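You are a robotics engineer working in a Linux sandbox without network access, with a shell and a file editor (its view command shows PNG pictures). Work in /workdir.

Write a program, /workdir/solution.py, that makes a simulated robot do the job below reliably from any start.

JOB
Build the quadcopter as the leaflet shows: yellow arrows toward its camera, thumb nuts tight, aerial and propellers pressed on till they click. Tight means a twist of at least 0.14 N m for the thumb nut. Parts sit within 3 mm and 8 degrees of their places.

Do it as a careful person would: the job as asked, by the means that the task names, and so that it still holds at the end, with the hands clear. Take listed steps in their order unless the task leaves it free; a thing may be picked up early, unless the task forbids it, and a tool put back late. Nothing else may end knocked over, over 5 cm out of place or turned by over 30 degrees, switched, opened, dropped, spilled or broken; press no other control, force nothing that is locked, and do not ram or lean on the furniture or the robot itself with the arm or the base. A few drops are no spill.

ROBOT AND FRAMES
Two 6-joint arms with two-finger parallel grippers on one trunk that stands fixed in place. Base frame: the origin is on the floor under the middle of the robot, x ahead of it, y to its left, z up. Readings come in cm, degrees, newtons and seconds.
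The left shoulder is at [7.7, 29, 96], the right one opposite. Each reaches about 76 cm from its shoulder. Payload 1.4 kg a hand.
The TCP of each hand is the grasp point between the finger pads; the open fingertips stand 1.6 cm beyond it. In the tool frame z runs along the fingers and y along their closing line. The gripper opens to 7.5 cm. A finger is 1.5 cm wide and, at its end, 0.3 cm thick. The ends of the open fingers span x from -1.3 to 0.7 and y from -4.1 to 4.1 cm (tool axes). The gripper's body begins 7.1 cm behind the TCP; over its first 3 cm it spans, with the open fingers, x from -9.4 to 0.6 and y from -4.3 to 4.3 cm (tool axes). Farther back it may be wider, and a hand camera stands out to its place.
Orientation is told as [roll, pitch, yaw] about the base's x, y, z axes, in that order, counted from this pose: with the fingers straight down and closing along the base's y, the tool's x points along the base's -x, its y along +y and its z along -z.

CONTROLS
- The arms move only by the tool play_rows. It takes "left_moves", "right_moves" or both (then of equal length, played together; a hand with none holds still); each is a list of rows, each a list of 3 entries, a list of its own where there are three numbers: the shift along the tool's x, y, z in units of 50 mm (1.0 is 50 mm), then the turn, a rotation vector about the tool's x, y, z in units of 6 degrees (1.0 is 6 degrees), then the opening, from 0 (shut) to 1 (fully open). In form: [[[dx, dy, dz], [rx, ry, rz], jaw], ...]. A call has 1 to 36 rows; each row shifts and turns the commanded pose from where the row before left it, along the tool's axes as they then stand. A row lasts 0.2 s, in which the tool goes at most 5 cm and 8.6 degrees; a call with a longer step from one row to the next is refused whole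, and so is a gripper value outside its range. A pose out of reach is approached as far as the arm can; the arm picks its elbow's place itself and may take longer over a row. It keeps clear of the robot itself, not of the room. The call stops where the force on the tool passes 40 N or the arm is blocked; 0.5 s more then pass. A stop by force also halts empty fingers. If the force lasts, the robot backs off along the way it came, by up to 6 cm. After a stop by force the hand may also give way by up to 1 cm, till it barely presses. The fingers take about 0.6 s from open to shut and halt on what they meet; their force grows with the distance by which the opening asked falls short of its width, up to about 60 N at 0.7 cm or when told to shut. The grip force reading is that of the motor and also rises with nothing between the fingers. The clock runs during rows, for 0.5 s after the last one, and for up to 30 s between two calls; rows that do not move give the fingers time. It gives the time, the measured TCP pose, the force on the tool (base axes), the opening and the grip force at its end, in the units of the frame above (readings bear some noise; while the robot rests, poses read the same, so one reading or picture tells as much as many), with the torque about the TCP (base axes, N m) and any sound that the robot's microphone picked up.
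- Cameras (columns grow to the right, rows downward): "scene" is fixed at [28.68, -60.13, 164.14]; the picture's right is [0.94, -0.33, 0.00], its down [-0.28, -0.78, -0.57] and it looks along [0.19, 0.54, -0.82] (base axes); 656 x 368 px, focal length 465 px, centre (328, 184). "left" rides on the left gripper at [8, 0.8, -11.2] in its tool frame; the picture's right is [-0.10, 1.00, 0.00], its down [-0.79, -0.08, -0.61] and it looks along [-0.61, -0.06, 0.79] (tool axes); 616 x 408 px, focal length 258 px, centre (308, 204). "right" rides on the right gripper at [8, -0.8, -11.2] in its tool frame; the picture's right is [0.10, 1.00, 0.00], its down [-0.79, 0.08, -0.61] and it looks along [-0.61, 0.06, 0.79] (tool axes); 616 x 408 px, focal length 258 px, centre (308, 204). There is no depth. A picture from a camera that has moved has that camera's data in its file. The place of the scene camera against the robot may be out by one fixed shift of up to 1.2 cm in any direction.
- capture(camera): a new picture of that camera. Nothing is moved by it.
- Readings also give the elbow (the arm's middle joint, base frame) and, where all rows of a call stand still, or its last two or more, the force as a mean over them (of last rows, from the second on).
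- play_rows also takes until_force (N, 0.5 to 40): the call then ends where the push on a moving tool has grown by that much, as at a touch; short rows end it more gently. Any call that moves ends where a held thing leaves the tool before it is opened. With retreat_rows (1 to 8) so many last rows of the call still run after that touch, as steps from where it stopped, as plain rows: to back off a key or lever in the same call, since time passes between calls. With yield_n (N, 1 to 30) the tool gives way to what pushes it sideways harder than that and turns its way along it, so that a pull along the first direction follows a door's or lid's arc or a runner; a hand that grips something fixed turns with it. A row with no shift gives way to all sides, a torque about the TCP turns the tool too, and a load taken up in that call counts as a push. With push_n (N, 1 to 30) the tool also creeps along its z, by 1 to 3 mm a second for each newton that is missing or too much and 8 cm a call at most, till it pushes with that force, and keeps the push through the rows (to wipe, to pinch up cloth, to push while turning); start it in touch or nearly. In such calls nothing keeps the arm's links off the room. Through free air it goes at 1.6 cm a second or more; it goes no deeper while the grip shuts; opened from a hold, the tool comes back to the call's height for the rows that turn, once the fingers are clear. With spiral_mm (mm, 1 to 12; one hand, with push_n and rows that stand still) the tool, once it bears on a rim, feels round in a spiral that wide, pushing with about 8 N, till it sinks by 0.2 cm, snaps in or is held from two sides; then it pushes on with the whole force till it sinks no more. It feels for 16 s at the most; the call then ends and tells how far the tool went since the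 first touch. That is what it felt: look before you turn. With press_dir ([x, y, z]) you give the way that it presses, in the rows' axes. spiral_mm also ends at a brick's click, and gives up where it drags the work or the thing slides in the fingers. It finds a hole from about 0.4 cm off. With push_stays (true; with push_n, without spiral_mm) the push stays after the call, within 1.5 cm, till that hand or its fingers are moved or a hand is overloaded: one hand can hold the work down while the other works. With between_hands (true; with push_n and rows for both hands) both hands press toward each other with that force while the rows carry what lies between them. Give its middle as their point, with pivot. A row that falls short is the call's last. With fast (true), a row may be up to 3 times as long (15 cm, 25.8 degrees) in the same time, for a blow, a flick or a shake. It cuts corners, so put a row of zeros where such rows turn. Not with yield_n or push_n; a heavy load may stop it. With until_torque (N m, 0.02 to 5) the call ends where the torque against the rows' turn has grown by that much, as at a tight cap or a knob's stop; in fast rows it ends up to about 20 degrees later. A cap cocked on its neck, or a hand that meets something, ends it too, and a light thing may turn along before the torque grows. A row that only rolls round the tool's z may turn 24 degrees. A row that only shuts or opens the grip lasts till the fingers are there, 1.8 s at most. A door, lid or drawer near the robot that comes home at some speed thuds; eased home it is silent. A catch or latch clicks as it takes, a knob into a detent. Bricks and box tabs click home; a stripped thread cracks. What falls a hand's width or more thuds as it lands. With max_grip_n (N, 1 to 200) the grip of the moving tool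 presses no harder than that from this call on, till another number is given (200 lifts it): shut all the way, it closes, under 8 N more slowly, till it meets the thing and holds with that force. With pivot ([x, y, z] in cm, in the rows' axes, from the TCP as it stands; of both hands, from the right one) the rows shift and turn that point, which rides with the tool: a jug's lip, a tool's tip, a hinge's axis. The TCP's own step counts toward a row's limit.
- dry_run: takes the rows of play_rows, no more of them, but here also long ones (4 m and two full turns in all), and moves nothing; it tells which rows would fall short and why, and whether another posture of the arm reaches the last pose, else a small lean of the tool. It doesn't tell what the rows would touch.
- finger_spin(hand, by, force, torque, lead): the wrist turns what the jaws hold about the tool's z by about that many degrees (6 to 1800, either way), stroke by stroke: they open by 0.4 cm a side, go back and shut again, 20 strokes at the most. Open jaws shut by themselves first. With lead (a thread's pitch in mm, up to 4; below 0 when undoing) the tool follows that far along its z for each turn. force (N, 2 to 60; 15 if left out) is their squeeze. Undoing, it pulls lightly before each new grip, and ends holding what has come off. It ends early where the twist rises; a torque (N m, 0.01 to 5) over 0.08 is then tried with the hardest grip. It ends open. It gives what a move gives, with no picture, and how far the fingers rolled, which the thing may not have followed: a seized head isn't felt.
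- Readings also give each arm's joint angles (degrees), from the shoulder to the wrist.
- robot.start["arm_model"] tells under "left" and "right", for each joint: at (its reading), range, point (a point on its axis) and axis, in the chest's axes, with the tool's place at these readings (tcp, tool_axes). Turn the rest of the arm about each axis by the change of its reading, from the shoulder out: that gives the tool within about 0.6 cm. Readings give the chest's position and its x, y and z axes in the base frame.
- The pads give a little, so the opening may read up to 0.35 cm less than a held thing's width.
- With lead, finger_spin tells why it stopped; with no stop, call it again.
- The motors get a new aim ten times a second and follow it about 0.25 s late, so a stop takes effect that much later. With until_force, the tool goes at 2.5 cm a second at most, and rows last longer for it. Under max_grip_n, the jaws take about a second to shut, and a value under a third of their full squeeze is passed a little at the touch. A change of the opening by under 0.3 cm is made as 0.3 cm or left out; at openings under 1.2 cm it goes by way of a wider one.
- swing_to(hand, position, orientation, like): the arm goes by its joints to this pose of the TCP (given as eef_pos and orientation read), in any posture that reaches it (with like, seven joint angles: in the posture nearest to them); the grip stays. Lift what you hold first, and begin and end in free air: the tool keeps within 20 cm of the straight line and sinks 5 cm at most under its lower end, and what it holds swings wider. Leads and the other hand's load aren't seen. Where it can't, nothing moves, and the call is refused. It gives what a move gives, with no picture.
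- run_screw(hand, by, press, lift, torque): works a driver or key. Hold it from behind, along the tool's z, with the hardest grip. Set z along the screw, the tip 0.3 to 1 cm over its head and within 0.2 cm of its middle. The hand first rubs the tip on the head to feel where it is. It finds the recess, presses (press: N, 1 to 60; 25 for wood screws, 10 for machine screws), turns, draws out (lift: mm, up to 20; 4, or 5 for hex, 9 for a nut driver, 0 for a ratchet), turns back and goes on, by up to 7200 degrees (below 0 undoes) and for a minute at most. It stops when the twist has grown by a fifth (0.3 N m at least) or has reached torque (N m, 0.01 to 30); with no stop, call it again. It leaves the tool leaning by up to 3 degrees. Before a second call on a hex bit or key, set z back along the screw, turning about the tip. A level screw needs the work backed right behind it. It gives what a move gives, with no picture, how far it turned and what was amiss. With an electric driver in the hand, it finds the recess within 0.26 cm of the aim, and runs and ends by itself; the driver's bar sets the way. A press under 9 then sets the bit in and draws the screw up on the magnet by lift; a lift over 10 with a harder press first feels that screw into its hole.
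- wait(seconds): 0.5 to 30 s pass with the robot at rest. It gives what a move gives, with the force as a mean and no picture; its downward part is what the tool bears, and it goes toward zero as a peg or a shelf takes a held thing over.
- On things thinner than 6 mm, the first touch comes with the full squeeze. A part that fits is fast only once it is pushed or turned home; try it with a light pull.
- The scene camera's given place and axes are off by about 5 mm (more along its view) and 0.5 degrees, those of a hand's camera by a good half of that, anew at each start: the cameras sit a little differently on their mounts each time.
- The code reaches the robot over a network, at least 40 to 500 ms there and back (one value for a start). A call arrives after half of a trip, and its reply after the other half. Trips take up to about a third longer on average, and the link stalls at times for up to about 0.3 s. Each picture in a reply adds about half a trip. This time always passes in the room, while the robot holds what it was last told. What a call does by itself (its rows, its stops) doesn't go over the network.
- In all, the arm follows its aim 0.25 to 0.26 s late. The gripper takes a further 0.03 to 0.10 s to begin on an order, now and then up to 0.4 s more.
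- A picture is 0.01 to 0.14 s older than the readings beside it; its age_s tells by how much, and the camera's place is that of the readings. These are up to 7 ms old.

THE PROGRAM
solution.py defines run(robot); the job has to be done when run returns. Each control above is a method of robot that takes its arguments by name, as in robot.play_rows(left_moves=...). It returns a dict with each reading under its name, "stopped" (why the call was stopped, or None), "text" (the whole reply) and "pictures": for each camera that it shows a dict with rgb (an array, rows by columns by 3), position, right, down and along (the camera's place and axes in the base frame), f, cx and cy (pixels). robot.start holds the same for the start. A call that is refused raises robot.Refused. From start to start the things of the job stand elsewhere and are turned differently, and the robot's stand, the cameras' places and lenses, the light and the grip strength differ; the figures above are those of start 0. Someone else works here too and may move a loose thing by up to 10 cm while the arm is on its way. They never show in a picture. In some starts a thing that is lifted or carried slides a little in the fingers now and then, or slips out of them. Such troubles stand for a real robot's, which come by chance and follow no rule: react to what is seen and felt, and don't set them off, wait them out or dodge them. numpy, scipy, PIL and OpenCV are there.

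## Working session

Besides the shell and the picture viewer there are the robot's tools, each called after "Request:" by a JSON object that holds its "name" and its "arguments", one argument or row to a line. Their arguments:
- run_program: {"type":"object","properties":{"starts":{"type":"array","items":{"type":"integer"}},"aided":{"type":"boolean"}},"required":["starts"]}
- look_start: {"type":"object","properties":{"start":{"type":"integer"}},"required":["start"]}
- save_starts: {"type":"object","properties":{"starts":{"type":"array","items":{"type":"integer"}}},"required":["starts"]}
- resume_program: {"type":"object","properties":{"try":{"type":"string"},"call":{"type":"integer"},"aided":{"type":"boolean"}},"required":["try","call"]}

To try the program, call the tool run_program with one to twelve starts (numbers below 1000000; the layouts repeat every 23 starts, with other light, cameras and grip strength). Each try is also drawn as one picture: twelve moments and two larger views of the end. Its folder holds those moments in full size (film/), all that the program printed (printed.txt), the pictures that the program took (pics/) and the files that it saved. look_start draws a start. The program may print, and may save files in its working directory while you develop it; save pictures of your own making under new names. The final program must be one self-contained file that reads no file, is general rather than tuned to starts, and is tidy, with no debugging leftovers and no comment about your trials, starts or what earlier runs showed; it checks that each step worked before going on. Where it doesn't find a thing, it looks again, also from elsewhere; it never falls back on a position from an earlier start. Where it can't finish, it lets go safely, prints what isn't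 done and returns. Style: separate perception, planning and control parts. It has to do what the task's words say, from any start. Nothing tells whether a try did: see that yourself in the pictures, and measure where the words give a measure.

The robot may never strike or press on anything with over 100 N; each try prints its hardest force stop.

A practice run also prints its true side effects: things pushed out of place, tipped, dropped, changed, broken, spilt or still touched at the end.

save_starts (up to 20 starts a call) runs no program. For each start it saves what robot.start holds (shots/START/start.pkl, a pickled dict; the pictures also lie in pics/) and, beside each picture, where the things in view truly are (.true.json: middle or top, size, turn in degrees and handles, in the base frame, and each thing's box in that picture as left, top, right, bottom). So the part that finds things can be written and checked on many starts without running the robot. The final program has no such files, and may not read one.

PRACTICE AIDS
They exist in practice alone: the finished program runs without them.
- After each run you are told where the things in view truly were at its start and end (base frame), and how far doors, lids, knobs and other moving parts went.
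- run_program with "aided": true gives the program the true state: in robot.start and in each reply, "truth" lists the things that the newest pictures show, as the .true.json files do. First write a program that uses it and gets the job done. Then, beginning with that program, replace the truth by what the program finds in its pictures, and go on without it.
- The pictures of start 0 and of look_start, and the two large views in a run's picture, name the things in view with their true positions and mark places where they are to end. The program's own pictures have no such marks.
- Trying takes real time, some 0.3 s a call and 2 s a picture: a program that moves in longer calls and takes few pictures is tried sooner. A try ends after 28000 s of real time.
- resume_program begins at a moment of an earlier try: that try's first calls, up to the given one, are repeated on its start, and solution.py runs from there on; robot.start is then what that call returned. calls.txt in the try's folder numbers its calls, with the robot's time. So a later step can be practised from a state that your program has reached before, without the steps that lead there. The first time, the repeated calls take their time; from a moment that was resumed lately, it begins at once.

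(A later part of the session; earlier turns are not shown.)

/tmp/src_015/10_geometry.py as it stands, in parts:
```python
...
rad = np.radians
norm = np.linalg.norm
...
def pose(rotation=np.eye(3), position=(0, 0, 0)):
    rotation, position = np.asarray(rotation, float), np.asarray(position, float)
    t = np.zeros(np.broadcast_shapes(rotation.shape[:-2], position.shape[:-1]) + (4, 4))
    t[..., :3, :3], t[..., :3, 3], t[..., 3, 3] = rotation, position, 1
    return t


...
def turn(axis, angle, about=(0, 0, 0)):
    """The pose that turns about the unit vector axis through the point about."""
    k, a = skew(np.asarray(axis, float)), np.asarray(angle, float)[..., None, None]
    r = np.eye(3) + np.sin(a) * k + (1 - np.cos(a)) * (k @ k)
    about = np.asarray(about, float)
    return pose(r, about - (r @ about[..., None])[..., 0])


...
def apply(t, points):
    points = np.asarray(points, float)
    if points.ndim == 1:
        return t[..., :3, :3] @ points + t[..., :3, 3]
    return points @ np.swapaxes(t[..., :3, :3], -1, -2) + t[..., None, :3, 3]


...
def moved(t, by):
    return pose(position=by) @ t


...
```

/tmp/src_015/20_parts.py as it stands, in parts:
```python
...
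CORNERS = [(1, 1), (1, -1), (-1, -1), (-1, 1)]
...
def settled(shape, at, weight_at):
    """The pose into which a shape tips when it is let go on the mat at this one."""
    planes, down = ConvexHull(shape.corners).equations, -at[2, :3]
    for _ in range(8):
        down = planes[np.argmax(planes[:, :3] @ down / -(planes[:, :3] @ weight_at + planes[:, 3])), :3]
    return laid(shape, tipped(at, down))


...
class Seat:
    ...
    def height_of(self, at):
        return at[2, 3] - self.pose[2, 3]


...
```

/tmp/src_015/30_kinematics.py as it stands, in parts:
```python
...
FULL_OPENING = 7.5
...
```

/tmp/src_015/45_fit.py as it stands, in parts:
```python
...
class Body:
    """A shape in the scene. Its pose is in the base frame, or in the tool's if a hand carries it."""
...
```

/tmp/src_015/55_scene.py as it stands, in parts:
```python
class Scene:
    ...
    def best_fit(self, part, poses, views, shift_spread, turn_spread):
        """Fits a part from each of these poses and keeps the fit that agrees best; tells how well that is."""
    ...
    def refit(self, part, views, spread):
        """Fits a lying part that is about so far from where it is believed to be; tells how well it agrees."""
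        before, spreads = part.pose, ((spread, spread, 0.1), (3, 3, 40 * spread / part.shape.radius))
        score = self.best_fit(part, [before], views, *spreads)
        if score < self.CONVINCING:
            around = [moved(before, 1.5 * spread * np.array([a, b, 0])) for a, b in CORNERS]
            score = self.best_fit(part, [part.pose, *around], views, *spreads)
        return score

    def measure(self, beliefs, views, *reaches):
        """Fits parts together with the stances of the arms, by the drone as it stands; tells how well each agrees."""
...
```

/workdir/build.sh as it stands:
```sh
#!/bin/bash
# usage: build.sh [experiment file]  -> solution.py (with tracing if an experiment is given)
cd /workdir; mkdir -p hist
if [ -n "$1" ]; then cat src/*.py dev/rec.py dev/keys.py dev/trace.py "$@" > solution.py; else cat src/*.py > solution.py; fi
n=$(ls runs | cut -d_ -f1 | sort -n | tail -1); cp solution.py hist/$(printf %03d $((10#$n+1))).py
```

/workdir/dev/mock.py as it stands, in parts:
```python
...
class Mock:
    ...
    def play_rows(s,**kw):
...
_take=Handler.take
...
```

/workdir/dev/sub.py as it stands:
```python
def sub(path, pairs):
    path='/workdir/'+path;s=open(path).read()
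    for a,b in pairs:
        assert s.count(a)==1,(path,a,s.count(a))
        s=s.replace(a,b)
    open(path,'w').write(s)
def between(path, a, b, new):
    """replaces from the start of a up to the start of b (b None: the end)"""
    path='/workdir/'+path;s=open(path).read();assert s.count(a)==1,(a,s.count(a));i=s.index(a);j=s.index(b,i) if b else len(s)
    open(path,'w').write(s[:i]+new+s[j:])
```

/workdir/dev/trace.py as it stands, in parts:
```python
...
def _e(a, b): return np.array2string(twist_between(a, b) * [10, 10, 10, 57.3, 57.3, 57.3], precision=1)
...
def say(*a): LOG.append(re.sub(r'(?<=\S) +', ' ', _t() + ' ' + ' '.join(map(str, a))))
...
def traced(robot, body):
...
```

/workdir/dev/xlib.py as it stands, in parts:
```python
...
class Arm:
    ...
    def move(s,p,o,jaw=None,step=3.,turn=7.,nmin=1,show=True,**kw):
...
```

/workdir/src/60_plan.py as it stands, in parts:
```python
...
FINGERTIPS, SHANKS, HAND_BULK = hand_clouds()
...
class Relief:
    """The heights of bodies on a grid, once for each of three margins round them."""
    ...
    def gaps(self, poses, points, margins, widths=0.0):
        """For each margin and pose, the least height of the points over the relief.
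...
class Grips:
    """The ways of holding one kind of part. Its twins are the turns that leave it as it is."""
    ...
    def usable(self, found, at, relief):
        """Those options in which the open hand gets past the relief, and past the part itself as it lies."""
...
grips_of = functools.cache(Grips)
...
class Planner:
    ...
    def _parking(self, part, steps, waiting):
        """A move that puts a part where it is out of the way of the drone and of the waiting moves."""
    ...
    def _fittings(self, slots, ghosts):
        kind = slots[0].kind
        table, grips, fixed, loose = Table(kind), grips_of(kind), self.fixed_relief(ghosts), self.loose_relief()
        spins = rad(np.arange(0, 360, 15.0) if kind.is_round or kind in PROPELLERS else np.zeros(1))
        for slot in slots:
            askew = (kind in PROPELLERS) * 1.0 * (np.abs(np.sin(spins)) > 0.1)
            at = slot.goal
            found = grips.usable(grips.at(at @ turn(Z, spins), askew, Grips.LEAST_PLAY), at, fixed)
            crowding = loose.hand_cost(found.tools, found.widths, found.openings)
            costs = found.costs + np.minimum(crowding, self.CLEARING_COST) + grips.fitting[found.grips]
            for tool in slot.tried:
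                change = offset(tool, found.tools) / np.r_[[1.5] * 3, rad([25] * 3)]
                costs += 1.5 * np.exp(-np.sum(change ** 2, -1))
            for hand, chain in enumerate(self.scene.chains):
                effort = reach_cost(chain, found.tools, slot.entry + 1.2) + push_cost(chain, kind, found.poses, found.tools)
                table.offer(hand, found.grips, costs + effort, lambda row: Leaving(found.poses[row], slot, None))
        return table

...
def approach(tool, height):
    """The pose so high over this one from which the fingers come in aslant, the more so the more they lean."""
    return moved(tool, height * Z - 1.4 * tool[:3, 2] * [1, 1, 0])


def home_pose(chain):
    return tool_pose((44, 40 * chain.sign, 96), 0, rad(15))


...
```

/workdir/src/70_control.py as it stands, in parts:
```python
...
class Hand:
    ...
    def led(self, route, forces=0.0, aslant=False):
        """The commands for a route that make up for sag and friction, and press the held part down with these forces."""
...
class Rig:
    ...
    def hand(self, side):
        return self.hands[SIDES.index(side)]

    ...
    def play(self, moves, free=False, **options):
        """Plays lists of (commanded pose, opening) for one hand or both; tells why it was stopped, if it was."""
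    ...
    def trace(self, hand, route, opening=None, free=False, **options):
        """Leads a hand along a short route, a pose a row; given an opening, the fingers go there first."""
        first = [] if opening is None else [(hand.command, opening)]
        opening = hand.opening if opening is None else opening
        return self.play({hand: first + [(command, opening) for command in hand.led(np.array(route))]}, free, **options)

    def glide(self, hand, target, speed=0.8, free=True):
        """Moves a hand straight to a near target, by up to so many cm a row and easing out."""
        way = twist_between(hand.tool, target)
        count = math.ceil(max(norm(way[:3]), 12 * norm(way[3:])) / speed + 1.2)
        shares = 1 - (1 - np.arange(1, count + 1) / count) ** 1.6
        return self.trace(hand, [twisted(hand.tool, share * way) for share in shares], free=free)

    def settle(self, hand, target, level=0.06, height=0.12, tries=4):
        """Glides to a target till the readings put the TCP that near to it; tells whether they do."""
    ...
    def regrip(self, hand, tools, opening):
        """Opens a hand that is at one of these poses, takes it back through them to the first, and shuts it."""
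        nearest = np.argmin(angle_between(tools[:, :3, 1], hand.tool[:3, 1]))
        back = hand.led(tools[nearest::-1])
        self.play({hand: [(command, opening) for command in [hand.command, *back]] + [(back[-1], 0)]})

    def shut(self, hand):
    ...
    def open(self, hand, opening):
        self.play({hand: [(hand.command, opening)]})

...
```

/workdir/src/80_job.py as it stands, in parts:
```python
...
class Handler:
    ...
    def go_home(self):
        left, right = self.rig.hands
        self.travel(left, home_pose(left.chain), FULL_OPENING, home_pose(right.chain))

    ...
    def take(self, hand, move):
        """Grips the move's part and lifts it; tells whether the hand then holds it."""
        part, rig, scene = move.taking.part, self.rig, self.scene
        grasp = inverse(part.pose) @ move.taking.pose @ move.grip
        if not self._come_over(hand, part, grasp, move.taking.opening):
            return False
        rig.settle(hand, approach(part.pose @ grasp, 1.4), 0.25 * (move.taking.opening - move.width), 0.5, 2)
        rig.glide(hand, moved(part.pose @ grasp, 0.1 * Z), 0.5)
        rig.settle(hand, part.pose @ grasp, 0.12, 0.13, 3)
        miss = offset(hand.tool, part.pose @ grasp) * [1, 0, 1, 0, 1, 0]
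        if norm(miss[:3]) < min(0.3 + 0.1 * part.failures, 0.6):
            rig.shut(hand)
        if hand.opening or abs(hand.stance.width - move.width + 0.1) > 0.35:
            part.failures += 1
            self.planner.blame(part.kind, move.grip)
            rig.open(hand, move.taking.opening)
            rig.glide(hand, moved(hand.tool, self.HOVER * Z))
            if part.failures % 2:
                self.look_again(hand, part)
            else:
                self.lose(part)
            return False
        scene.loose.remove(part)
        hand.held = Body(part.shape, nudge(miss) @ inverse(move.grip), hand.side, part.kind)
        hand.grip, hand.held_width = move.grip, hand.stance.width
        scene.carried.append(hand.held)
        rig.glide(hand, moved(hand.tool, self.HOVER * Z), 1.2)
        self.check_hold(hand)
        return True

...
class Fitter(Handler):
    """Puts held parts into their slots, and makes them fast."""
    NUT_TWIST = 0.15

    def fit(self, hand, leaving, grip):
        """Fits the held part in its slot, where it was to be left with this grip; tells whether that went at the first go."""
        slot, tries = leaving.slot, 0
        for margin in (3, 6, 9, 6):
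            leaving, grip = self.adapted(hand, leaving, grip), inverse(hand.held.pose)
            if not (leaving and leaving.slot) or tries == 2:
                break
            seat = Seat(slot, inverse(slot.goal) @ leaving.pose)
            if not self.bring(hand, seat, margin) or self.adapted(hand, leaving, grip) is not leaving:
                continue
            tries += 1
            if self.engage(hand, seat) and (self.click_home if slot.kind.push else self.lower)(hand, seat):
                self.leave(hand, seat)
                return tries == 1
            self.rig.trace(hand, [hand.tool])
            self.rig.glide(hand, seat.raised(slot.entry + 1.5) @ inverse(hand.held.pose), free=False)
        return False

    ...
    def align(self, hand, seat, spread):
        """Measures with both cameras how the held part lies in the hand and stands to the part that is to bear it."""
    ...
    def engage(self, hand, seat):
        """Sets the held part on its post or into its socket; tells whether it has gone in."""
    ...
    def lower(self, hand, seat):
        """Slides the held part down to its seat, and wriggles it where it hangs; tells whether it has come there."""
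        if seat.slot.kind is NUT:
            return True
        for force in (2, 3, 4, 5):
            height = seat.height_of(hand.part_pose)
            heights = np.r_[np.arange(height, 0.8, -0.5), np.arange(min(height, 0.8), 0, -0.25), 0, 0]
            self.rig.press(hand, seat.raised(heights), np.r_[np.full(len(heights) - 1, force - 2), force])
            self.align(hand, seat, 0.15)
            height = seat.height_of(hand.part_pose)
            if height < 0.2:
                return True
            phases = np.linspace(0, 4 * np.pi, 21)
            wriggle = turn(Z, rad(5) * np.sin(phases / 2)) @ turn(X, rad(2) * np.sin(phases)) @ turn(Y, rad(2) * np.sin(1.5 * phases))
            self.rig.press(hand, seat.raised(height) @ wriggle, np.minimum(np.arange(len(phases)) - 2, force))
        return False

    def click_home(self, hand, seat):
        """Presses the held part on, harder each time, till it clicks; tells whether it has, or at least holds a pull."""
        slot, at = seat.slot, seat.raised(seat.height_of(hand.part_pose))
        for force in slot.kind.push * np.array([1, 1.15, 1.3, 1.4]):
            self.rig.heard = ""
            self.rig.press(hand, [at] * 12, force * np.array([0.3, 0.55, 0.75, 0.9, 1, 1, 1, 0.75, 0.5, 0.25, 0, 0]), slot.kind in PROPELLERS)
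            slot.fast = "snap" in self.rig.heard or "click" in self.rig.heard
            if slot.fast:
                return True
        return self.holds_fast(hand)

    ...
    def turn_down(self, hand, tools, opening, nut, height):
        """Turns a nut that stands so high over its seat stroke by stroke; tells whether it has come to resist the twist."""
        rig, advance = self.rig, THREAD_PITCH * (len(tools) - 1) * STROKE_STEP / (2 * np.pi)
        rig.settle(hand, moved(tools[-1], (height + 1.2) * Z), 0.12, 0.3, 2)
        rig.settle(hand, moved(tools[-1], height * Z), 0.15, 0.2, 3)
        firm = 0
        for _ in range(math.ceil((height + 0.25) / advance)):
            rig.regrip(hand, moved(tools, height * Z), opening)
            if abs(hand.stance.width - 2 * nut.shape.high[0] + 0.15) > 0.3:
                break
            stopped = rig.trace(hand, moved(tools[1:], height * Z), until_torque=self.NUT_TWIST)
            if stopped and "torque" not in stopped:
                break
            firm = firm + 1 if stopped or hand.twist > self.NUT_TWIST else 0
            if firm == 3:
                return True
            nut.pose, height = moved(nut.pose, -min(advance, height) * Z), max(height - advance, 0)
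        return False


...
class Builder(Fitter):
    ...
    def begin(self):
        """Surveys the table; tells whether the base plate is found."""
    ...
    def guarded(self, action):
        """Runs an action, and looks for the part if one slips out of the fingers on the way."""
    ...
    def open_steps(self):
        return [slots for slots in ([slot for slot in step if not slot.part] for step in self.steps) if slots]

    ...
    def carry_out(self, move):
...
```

```bash
cd /workdir; grep -n "SHAFT_\|SOCKET_" src/20_parts.py | head -3; for r in 014 015; do echo $r; awk '{c=substr($2,2)+0} c>=178 && c<=232' runs/${r}_start1/trace.txt | grep -v " glide " | cut -c1-200 | grep -i "MOVE\|measure\|press\|fast\|FITTED\|TRUTH\|heard\|PLACE\|taken" | tail -32; done; grep -n "def lead" -A22 src/30_kinematics.py
```

```text
18:MOTOR_OUT, BELL_TOP, SHAFT_SEAT, SHAFT_TOP = 8.82, 2.38, 2.88, 3.7
19:SOCKET_BACK, SOCKET_SEAT, SOCKET_TOP = 1.2, 1.9, 2.9
75:            rod(0.25, (BELL_TOP, SHAFT_TOP), "mixed", at=motor, sides=8),
014
1230.7 #179 measure [0.13 0.04] [-0.3 0.4 2. 0.2 -1.5 0.6] [ 0.3 -0.3 -0. 0. -0.3 0.2] fix [ 2.1 -1.7 -0.1 -0.1 -0. -0.1] [ 2.6 -1. -1.5 -0.1 -0. 0.1]
1230.7 #179 measure [0.15 0.04] [-0.1 0. -0.1 0.1 -0.2 0.1] [ 0.1 -0. 0. 0.1 0. 0.1] fix [ 2.2 -2. -0.4 -0. -0. -0.1] [ 2.5 -0.9 -1.5 -0.1 -0.1 0.1]
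1238.0 #182 press 5 3 part [ 0.7 -2.7 1.5 -0.3 0.1 -0.2] F [ 0.2 -1. 4.4] 
1239.6 #183 press 3 0 part [ 1. -1.2 0.6 -0.3 0.1 -0.1] F [ 1.3 -2. -1.2] 
1240.9 #186 measure [0.12 0.04] [ 0.3 0. -0. -0.1 -0.2 -0.1] [ 0.1 0.2 0. 0.2 -0. -0. ] fix [ 3.2 -2.5 0.1 0. 0. -0.1] [ 2.5 -0.9 -1.7 -0. -0. 0.1]
1240.9 #186 measure [0.12 0.04] [ 0.1 -0.1 0.1 0.1 -0.2 -0.1] [-0. -0. 0. 0.1 0.1 -0. ] fix [ 3.2 -2.6 0.3 0. 0. -0.1] [ 2.5 -0.9 -1.6 -0.1 -0. 0.1]
1248.3 #189 press 5 3 part [ 4.7 -7.1 -1.3 -0.9 -0.6 -0.9] F [ 3.5 -0.1 -1.8] 
1249.9 #190 press 3 0 part [ 4. -5.5 3.6 -0.3 -0.4 -0.7] F [-3.9 8.1 -0.7] 
1254.8 #193 press 5 3 part [ 2.1 -2.5 -2.5 -1. -0.3 -0.1] F [1.9 2.2 2.8] 
1256.3 #194 press 3 0 part [ 2. -1.5 -1.8 -0.9 -0.6 0.1] F [ 2.1 1.3 -1.7] 
1260.9 #197 press 5 3 part [-0.1 -1.9 -2.5 0.3 -0.1 -0.3] F [1.2 2. 2.3] 
1262.4 #198 press 3 0 part [ 0.4 -0.7 -3. 0.2 -0.2 0.1] F [ 2.7 0. -0.4] 
1267.1 #201 press 5 3 part [-2.9 0.1 -2.8 0.7 0.8 -0.6] F [0.8 2.3 1.9] 
1268.7 #202 press 3 0 part [-2.4 1.4 -2. 0.3 0.4 -0. ] F [ 2.9 -3.4 -2. ] 
1270.0 #205 measure [0.15 0.03] [ 3. 0.4 -0.5 -0.1 2.6 0.4] [-0.1 0.9 0.5 1. 0.3 -0.1] fix [ 2.2 -1.5 0.7 0.3 -0.2 0.1] [ 3. -0.7 -1.6 0. -0.1 0.2]
1270.0 #205 measure [0.2 0.03] [ 0.1 -0. -0. 0.2 -0.1 -0. ] [ 0.1 -0.2 0. -0.1 -0. -0. ] fix [ 2.3 -1.3 0.5 0.3 -0.2 0.1] [ 2.8 -0.9 -1.5 0. -0.1 0.2]
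1277.7 #208 press 5 3 part [11. 8.3 -6.1 0.4 -6.1 1.1] F [ 0.3 -1. 3.7] 
1279.2 #209 press 12 15 part [ 9.5 8.3 -4.8 0.1 -5.2 0.7] F [-3.1 1.7 9.8] 
1281.4 #210 !! stopped in row 6 (left hand): the arm was blocked; the commanded pose is now the measured one
1281.4 #210 press 12 17 part [23.3 12.6 -4.4 0.7 -7.3 1.2] F [-3.9 2.7 0.7] stopped in row 6 (left hand): the arm was blocked; the comma
1282.7 #211 press 12 20 part [24.1 7.4 -3.2 -0.7 -7.2 0.9] F [-2.1 1.5 1.5] 
1284.0 #212 press 12 21 part [24.9 4.1 -2. -1.7 -7. 0.7] F [-3.3 2.2 11. ] 
1286.0 #213 press 5 0 part [ 6. 11. -18.2 1.7 -2. -0.4] F [ 2.3 -5.7 11.7] 
1287.3 #214 press 2 0 part [ 9.7 8.6 -5.2 1.2 -3.3 -0.4] F [ 0.6 -4.4 15.5] 
1287.3 #214 fast True
1291.6 #219 measure [0.11] [ 1.7 -0.8 -1.3 0.1 -0.6 0.2] fix [-0. -0.6 0.5 0.1 -0.6 -0.4] [ 2.7 -1.5 -1.3 -0. -0.1 0.2]
1291.6 #219 NOT IN PLACE aerial [ 36.8 12.5 -5.7 0.4 -10.4 0.1]
1291.6 #219 TRUTH [{'name': 'satellite aerial', 'centre': [61.2, 1.6, 85.6], 'size': [3.8, 3.8, 6.8], 'yaw': 57.0, 'tilt': 35, 'foot_top_z': [81.3, 89.8]}, {'name': 'satellite aerial', 'centre': [61.1
1291.6 #219 MOVE aerial right (58.1,-2.2,87.2) L45 b8 -> (55.5,-3.4,87.9) L35 b15 aerial cost 2.8
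015
1498.7 #186 taken True w 1.45/1.57 [-2.3 -0. 5.5 0.2 -6.7 -0.9]
1508.5 #190 measure [0.1 0.04] [ 1.5 0.2 -2.1 -0.4 4.7 1. ] [ 0.1 0. -0.3 0.2 -0.4 0.1] fix [ 0.9 0.2 -1.6 -0. -0.1 -0.1] [ 3.6 -5.5 -3.5 0.2 -0.3 -0.2]
1511.9 #193 measure [0.1 0.05] [ 0.8 -0.1 -1.2 1.4 1.7 0.9] [ 0.1 -0.1 0.4 0.2 -0.1 -0.2] fix [ 0.4 -0.8 -0.8 0. -0. -0.2] [ 3.8 -6.7 -5.4 -0.4 -0.1 -0.8]
1517.1 #195 press 5 3 part [ -6. 3.4 -12.2 0.7 1.9 0.4] F [ 1.5 -0.3 2.2] 
1520.5 #196 press 12 23 part [ 4. -3.2 1.3 -0.1 -1.2 0.1] F [1.4 0.4 0.3] 
1523.8 #197 press 12 26 part [ 1.3 -1.6 2.7 -0.5 -1.2 0.1] F [ 7.9 -2.4 -3.4] 
1527.3 #198 press 12 30 part [ 1.3 -0.9 1.3 -0.6 -1.2 0.1] F [-0.3 0.6 1.3] 
1530.8 #199 press 12 32 part [ 3.5 -1. 1.1 -0.8 -1.5 -0.2] F [-3.1 0.5 0.8] 
1532.7 #200 press 5 0 part [-0.4 1.6 0.5 -0.1 -0.2 0.2] F [-0.1 -0.4 -0.9] 
1534.1 #201 press 2 0 part [ 0.3 -0.4 -0.1 -0.2 -0.5 0. ] F [-5.7 1.5 3. ] 
1534.1 #201 fast False
1541.9 #207 measure [0.12 0.1 ] [ 3.1 0.5 -6. -1.2 4. -0.2] [-0.1 -0.2 0.6 0.2 0.1 -0.8] fix [-0.3 -2. 0.4 -0.1 0. -0.4] [ 3.5 -4.3 -0.3 0. -0.3 -1.1]
1547.2 #211 measure [0.16 0.11] [ 0.7 0.1 -1.3 0.2 0.2 0.5] [ 0. 0.2 -0.3 1.1 -0.3 -0.9] fix [-0.8 -2.1 1.9 -0.2 0. -0.4] [ 5.2 -5.6 -0.2 -0. -0.5 -1.1]
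1550.6 #214 measure [0.14 0.12] [ 0.7 -0.1 -0.6 -3. 2.9 -1.4] [ 0. -0. -0.4 0.1 -0.1 -0.2] fix [-0.4 -1.4 -0.1 0.2 -0.2 -0.4] [ 5.5 -5.2 -0.3 -0.1 -0.5 -1. ]
1556.0 #216 press 5 3 part [-3.3 -1.9 -5.9 -0.5 1.3 0. ] F [ 0. -0.5 0.4] 
1559.4 #217 press 12 23 part [-0.4 -0.9 0.7 -0.5 0.2 -0.4] F [ 0.1 -0.6 1.1] 
1562.7 #218 press 12 26 part [ 2. -0.8 1.8 -0.4 -0.4 -0.1] F [ 0. 0.2 -0.5] 
1566.2 #219 press 12 30 part [ 4. -1.5 -2.2 -0.2 -1. -0.5] F [-2. -0.5 -0.1] 
1570.8 #220 press 12 32 part [ 4. 0.2 1.6 -0.3 -1. -0. ] F [ 3. -2.3 -2.8] 
1572.7 #221 press 5 0 part [ 2.3 0.2 1.1 -0.1 -0.5 0. ] F [ 1. -0.7 -0.7] 
1574.0 #222 press 2 0 part [ 1.4 -0.5 1.1 -0.4 -0.3 -0.2] F [-0.8 0.2 0.3] 
1574.0 #222 fast False
122:    def lead(self, joints, point, aslant=False):
123-        """How far the joints' commands must lead for a point in the tool's axes to press down with 1 N.
124-
125-        Aslant, it also presses sideways, as far as that spares the soft joints.
126-        """
127-        tool, points, axes = self.forward(joints)
128-        levers = tool[..., :3, 3] + (tool[..., :3, :3] @ np.asarray(point)[..., None])[..., 0]
129-        rates = np.cross(axes, levers[..., None, :] - points) / self.STIFFNESS[:, None]
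130-        level, down = rates[..., :2], -rates[..., 2:]
131-        across = np.swapaxes(level, -1, -2)
132-        return (down - aslant * level @ np.linalg.solve(across @ level + 1.3e-4 * np.eye(2), across @ down))[..., 0]
133-
134-    def true_tool(self, joints):
135-        return self.placement() @ self.forward(joints + self.slack(joints))[0]
136-
137-    def corrected(self, read, joints):
138-        """The true pose of the tool when it reads so."""
139-        return self.true_tool(joints) @ inverse(self.forward(joints)[0]) @ read
140-
141-    def true_mount(self):
142-        return self.mount @ nudge(self.calibration[10:16])
143-
144-    def placement(self):
```

```bash
cd /workdir; grep -h "out of reach" runs/01*/trace.txt | cut -c1-330 | sort | uniq | head -8; grep -l "swing_to" runs/*/calls.txt; grep -n "def resume" -A14 hist/*.py | tail -16
```

```text
1273.8 #206 !! left hand out of reach, approached as far as the arm can: row 5 (row 5: the arm can't take that pose from this posture; short by 0.8 cm and 2.0 degrees)
1279.2 #209 !! left hand out of reach, approached as far as the arm can: row 3 (row 3: the arm can't take that pose from this posture; short by 0.9 cm and 2.0 degrees)
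1282.7 #211 !! left hand out of reach, approached as far as the arm can: row 1 (row 1: the arm can't take that pose from this posture; short by 1.9 cm and 7.0 degrees)
1284.0 #212 !! left hand out of reach, approached as far as the arm can: row 2 (row 2: the arm can't take that pose from this posture; short by 1.1 cm and 2.0 degrees)
1585.6 #227 !! left hand out of reach, approached as far as the arm can: row 12 (row 12: the arm would meet the robot's body; short by 1.7 cm and 1.0 degrees)
1586.8 #228 !! left hand out of reach, approached as far as the arm can: row 1 (row 1: the arm would meet the robot's body; short by 1.7 cm and 1.0 degrees)
1587.9 #229 !! left hand out of reach, approached as far as the arm can: row 1 (row 1: the arm would meet the robot's body; short by 1.8 cm and 1.0 degrees)
1589.0 #230 !! left hand out of reach, approached as far as the arm can: row 1 (row 1: the arm would meet the robot's body; short by 0.8 cm and 1.0 degrees)
--
hist/016.py:2841:def resumed(robot, body):
hist/016.py-2842-    import base64
hist/016.py-2843-    P = pickle.loads(base64.b64decode(POINT))
hist/016.py-2844-    robot = Recorder(robot); robot.start = P["start"]; robot.log[0] = ("start", {}, P["start"])
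hist/016.py-2845-    traced(robot, lambda b: (restore(b, P), body(b)))
hist/016.py-2846-class _Late(Exception): pass
hist/016.py-2847-LIMIT = [4200]
hist/016.py-2848-def _late(s, *a, **k):
hist/016.py-2849-    if getattr(s, "reply", {}).get("clock", 0) > LIMIT[0]: raise _Late()
hist/016.py-2850-_wrap(Rig, "play", None, _late)
hist/016.py-2851-_wrap(Builder, "guarded", lambda s, r, st, a: checkpoint(s))
hist/016.py-2852-def whole(b):
hist/016.py-2853-    if b.steps or b.begin():
hist/016.py-2854-        say("BEGUN", [(k.name, b.scene.missing(k)) for k in LOOSE_KINDS if b.scene.missing(k)]); checkpoint(b)
hist/016.py-2855-        b.build()
```

```bash
cd /workdir; cat > /tmp/e.py <<'EOF'
exec(open('/workdir/dev/sub.py').read())
sub('src/70_control.py',[
('''        back = hand.led(tools[nearest::-1])
        self.play({hand: [(command, opening) for command in [hand.command, *back]] + [(back[-1], 0)]})
''','''        self.trace(hand, tools[nearest::-1], opening, free=True)
        self.open(hand, 0)
'''),
])
sub('src/80_job.py',[
('''    NUT_TWIST = 0.15
''','''    # The twists at which the last strokes on a nut end: three that feel its seat, and two that draw it up.
    NUT_TWISTS = (0.15, 0.15, 0.15, 0.25, 0.3)
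'''),
('''        for _ in range(math.ceil((height + 0.25) / advance)):
''','''        for _ in range(math.ceil((height + 0.2) / advance) + len(self.NUT_TWISTS)):
'''),
('''until_torque=self.NUT_TWIST)''','''until_torque=self.NUT_TWISTS[firm])'''),
('''            firm = firm + 1 if stopped or hand.twist > self.NUT_TWIST else 0
            if firm == 3:
''','''            firm = firm + 1 if stopped or hand.twist > 0.17 or firm > 2 else 0
            if firm == len(self.NUT_TWISTS):
'''),
('''        rig.settle(hand, approach(part.pose @ grasp, 1.4), 0.25 * (move.taking.opening - move.width), 0.5, 2)
        rig.glide(hand, moved(part.pose @ grasp, 0.1 * Z), 0.5)
''','''        beside = moved(part.pose @ grasp, lead_in(part, grasp))
        rig.settle(hand, approach(beside, 1.4), 0.25 * (move.taking.opening - move.width), 0.5, 2)
        rig.glide(hand, moved(beside, 0.1 * Z), 0.5)
'''),
('''            if self.engage(hand, seat) and (self.click_home if slot.kind.push else self.lower)(hand, seat):
''','''            if self.engage(hand, seat) and self.lower(hand, seat) and (not slot.kind.push or self.click_home(hand, seat)):
'''),
('''        """Slides the held part down to its seat, and wriggles it where it hangs; tells whether it has come there."""
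''','''        """Slides the held part down to its seat or catch, and wriggles it where it hangs; tells whether it has come there."""
'''),
('''            self.align(hand, seat, 0.15)
            height = seat.height_of(hand.part_pose)
            if height < 0.2:
                return True
''','''            self.align(hand, seat, 0.15)
            height = seat.height_of(hand.part_pose)
            if norm((hand.part_pose - seat.pose)[:2, 3]) > 0.5:
                return False
            if height < (0.38 if seat.slot.kind.push else 0.2):
                return True
'''),
('np.array([1, 1.15, 1.3, 1.4])','np.array([1, 1.2, 1.4, 1.6])'),
])
sub('src/60_plan.py',[
('''            askew = (kind in PROPELLERS) * 1.0 * (np.abs(np.sin(spins)) > 0.1)
            at = slot.goal
            found = grips.usable(grips.at(at @ turn(Z, spins), askew, Grips.LEAST_PLAY), at, fixed)
''','''            found = grips.usable(grips.at(slot.goal @ turn(Z, spins), play=Grips.LEAST_PLAY), slot.goal, fixed)
'''),
('''def home_pose(chain):''','''def lead_in(part, grasp):
    """From how far beside a grasp the fingers slide in: those that shut along a propeller's blades come from its dome."""
    return 0.6 * part.pose[:3, 2] * [1, 1, 0] * (part.kind in PROPELLERS and abs(grasp[0, 1]) > 0.8)


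def home_pose(chain):'''),
])
sub('src/55_scene.py',[
('''            around = [moved(before, 1.5 * spread * np.array([a, b, 0])) for a, b in CORNERS]
            score = self.best_fit(part, [part.pose, *around], views, *spreads)
''','''            around = [moved(before, 1.5 * spread * np.array([a, b, 0])) for a, b in CORNERS]
            rolled = [moved(settled(part.shape, before @ turn(X, angle), part.kind.weight_at), apply(before, part.shape.middle) * [1, 1, 0])
                      for angle in rad([] if part.kind.is_round else [90, -90])]
            score = self.best_fit(part, [part.pose, *around, *rolled], views, *spreads)
'''),
])
EOF
python3 /tmp/e.py; grep -n "def usable" -A12 src/60_plan.py; cat dev/x_nut.py | head -40; cat dev/rec.py | head -50
```

```text
209:    def usable(self, found, at, relief):
210-        """Those options in which the open hand gets past the relief, and past the part itself as it lies."""
211-        costs = found.costs + 3 * np.abs(found.tools[:, 2, 1])
212-        own = Relief([Body(self.kind.shape, at)])
213-        near, farther = own.gaps(found.tools, FINGERTIPS, (0, 1), found.openings)
214-        costs = np.where((near > 0.1) & (np.abs(found.tools[:, 2, 1]) < 0.45), costs + 0.6 * (farther < 0.1) + 2 * np.maximum(0.3 - near, 0), np.inf)
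215-        rows = np.flatnonzero(np.isfinite(costs))
216-        costs[rows] += relief.hand_cost(found.tools[rows], found.widths[rows], found.openings[rows])
217-        rows = np.flatnonzero(np.isfinite(costs))
218-        costs[rows[own.gaps(found.tools[rows], SHANKS, [0], found.openings[rows])[0] < 0.1]] = np.inf
219-        return Options(*(column[np.isfinite(costs)] for column in found._replace(costs=costs)))
220-
221-
def until(b, slots):
    for _ in range(5):
        b.guarded(b.empty_hands)
        if slots[0].part: return
        b.guarded(lambda: b.carry_out(b.planner.next_move([slots])))
SPY = [0, None, None]
def _spy(s, r, st, h, route, *a, **k):
    if "until_torque" not in k: return
    SPY[0] += 1
    if SPY[0] < 3 or r or h.twist > 0.12 or SPY[0] > 200:
        s.robot.capture(camera=h.side)
        say("TRUTH", k, [(x["yaw"], x["foot_top_z"][0]) for x in truth(_B[0], "nut") if norm(x["centre"] - _NUT[0].middle) < 3][-1:], s.reply["left_moment"], (r or "")[:150])
_wrap(Rig, "trace", _spy)
_wrap(Rig, "regrip", lambda s, r, st, h, t, o: SPY.__setitem__(1, (h, t, o)))
def harder(b):
    h, t, o = SPY[1]; SPY[0] = 200
    b.rig.glide(h, moved(t[-1], 1.2 * Z)); b.rig.settle(h, moved(t[-1], 1.2 * Z), 0.12, 0.3, 2); b.rig.settle(h, t[-1], 0.15, 0.2, 3)
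    for q in (0.1, 0.15, 0.2, 0.2, 0.25, 0.3, 0.3, 0.4, 0.5, 0.7):
        b.rig.regrip(h, t, o); b.rig.trace(h, t[1:], until_torque=q)
    b.rig.trace(h, [h.tool], o); b.rig.glide(h, moved(h.tool, 3 * Z)); b.rig.regain(h); b.rig.regain(b.rig.other(h))
def run(robot):
    def body(b):
        for f in (lambda: until(b, b.steps[4][2:3]), lambda: b.tighten(b.steps[4][2]), lambda: harder(b), lambda: until(b, b.steps[6][2:3]), lambda: until(b, b.steps[6][3:4])):
            try: f()
            except Exception:
                LOG.append(traceback.format_exc())
                if any(h.held for h in b.rig.hands): break
    resumed(robot, body)


import pickle, time, traceback
class Recorder:
    def __init__(self, robot):
        self._r, self.start, self.Refused, self.log = robot, robot.start, robot.Refused, [("start", {}, self._light(robot.start))]
    def _light(self, d):
        d = dict(d)
        d["pictures"] = {k: {a: b for a, b in p.items() if a != "rgb"} for k, p in d.get("pictures", {}).items()}
        return d
    def __getattr__(self, name):
        def call(**kw):
            try:
                d = getattr(self._r, name)(**kw)
            except self.Refused as e:
                self.log.append((name, kw, {"refused": str(e)}))
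                raise
            self.log.append((name, kw, self._light(d)))
            return d
        return call
    def dump(self):
        pickle.dump(self.log, open("log.pkl", "wb"))
```

```bash
cd /workdir; cat > /tmp/e.py <<'EOF'
exec(open('/workdir/dev/sub.py').read())
sub('src/60_plan.py',[
('''    def usable(self, found, at, relief):
        """Those options in which the open hand gets past the relief, and past the part itself as it lies."""
        costs = found.costs + 3 * np.abs(found.tools[:, 2, 1])
        own = Relief([Body(self.kind.shape, at)])
        near, farther = own.gaps(found.tools, FINGERTIPS, (0, 1), found.openings)
''','''    def usable(self, found, at, relief, spun=False):
        """Those options in which the open hand gets past the relief, and past the part itself as it lies, or is spun to lie."""
        costs = found.costs + 3 * np.abs(found.tools[:, 2, 1])
        own, tools = Relief([Body(self.kind.shape, at)]), at @ self.poses[found.grips] if spun else found.tools
        near, farther = own.gaps(tools, FINGERTIPS, (0, 1), found.openings)
'''),
('own.gaps(found.tools[rows], SHANKS','own.gaps(tools[rows], SHANKS'),
('play=Grips.LEAST_PLAY), slot.goal, fixed)','play=Grips.LEAST_PLAY), slot.goal, fixed, spun=True)'),
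])
EOF
python3 /tmp/e.py; grep -n "def read_pose" -A12 src/*.py; grep -n "def read_joints" -A5 src/*.py
cat > dev/x_prop.py <<'EOF'
def swing_test(b):
    h, robot = b.rig.hands[0], b.rig.robot
    def swing(tag):
        r0 = b.rig.reply
        try:
            before = h.stance.read
            r = robot.swing_to(hand="left", position=r0["left_eef_pos"], orientation=r0["left_orientation"], like=r0["left_joint angles"])
            b.rig._take(r, [])
            say("SWING", tag, "dt %.1f" % (r["clock"] - r0["clock"]), "cmd-read", _e(before, h.command), "moved", _e(before, h.stance.read), r["text"][:300])
            h.command = before
        except robot.Refused as e:
            say("SWING refused", tag, str(e))
    b.go_home(); swing("rest")
    t = h.tool
    b.rig.glide(h, moved(t, 3 * Z)); b.rig.glide(h, t); say("after", _e(h.stance.read, h.command), np.degrees(h.sag))
    far = h.command
    b.rig.robot.play_rows(left_moves=[[[0.6, 0.3, 0], [0, 0, 1], 1.0]]); b.rig.play({h: [(h.command, FULL_OPENING)]}); swing("shifted")
    b.rig.glide(h, moved(t, 3 * Z)); b.rig.glide(h, t); say("after", _e(h.stance.read, h.command), np.degrees(h.sag))
def run(robot):
    def body(b):
        b.begin(); say("BEGUN", [(p.kind.name, round(p.pose[2, 2], 2)) for p in b.scene.loose if p.kind in PROPELLERS])
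        swing_test(b)
        for _ in range(7):
            side = [p for p in b.scene.loose if p.kind in PROPELLERS and p.pose[2, 2] < 0.9]
            if not side: break
            for k in PROPELLERS: grips_of(k).fitting[np.abs(grips_of(k).poses[:, 0, 1]) > 0.8] = np.inf
            move = b.planner._parking(side[_ % len(side)], b.open_steps(), [])
            if not move: say("NO MOVE"); continue
            say("grip", np.round(move.grip[:3, 1], 1), "tilt at leaving %.0f rest %.0f" % tuple(np.degrees(np.arccos([move.leaving.pose[2, 2], move.leaving.rest[2, 2]]))))
            b.guarded(lambda: b.carry_out(move)); b.guarded(b.empty_hands)
        b.go_home(); say("END", [(p.kind.name, round(p.pose[2, 2], 2)) for p in b.scene.loose if p.kind in PROPELLERS])
    traced(robot, body)
EOF
./build.sh dev/x_prop.py; cat /tmp/m2.py
```

```text
src/30_kinematics.py:11:def read_pose(reply, side):
src/30_kinematics.py-12-    spin = Rotation.from_euler("xyz", reply[side + "_orientation"], degrees=True).as_matrix()
src/30_kinematics.py-13-    return pose(spin @ FINGERS_DOWN, reply[side + "_eef_pos"])
src/30_kinematics.py-14-
src/30_kinematics.py-15-
src/30_kinematics.py-16-def read_joints(reply, side):
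src/30_kinematics.py-17-    return rad(reply[side + "_joint angles"])[MOVING_JOINTS]
src/30_kinematics.py-18-
src/30_kinematics.py-19-
src/30_kinematics.py-20-def lens_pose(picture):
src/30_kinematics.py-21-    axes = np.array([picture["right"], picture["down"], picture["along"]]).T
src/30_kinematics.py-22-    return pose(Rotation.from_matrix(axes).as_matrix(), picture["position"])
src/30_kinematics.py-23-
src/30_kinematics.py:16:def read_joints(reply, side):
src/30_kinematics.py-17-    return rad(reply[side + "_joint angles"])[MOVING_JOINTS]
src/30_kinematics.py-18-
src/30_kinematics.py-19-
src/30_kinematics.py-20-def lens_pose(picture):
src/30_kinematics.py-21-    axes = np.array([picture["right"], picture["down"], picture["along"]]).T
# runs the built solution.py against the replayed survey + kinematic mock, as a smoke test
import sys,pickle,glob,os
os.environ['OPENBLAS_NUM_THREADS']='1'
os.chdir('/tmp');exec(open('/workdir/solution.py').read());exec(open('/workdir/dev/data.py').read())
src=open('/workdir/dev/mock.py').read();exec(src[src.index('class Mock'):src.index('def mocked')])
n=int(sys.argv[1]);m=Mock(n)
def _begin(b):
    ch,V,sc=load_scene(n)
    for h in b.rig.hands: h.chain.calibration=ch[h.side].calibration;h.stance.refresh()
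    sc.chains=[h.chain for h in b.rig.hands];sc.built[0].pose=shift(*sc.built[0].pose[:3,3])@turn(Z,heading(sc.built[0].pose[:3,0]))
    b.scene=sc;b.planner=Planner(sc);b.steps=leaflet_steps(sc.built[0]);sc.carried=[];sc.mat_colours={};b.go_home();return True
Builder.begin=_begin
exec(src[src.index('agreement=lambda'):])
run(m);print('\n'.join(l for l in LOG if len(sys.argv)>2 or 'MOVE' in l or 'Trace' in l or 'False' in l));print(m.clock,m.worst)
```

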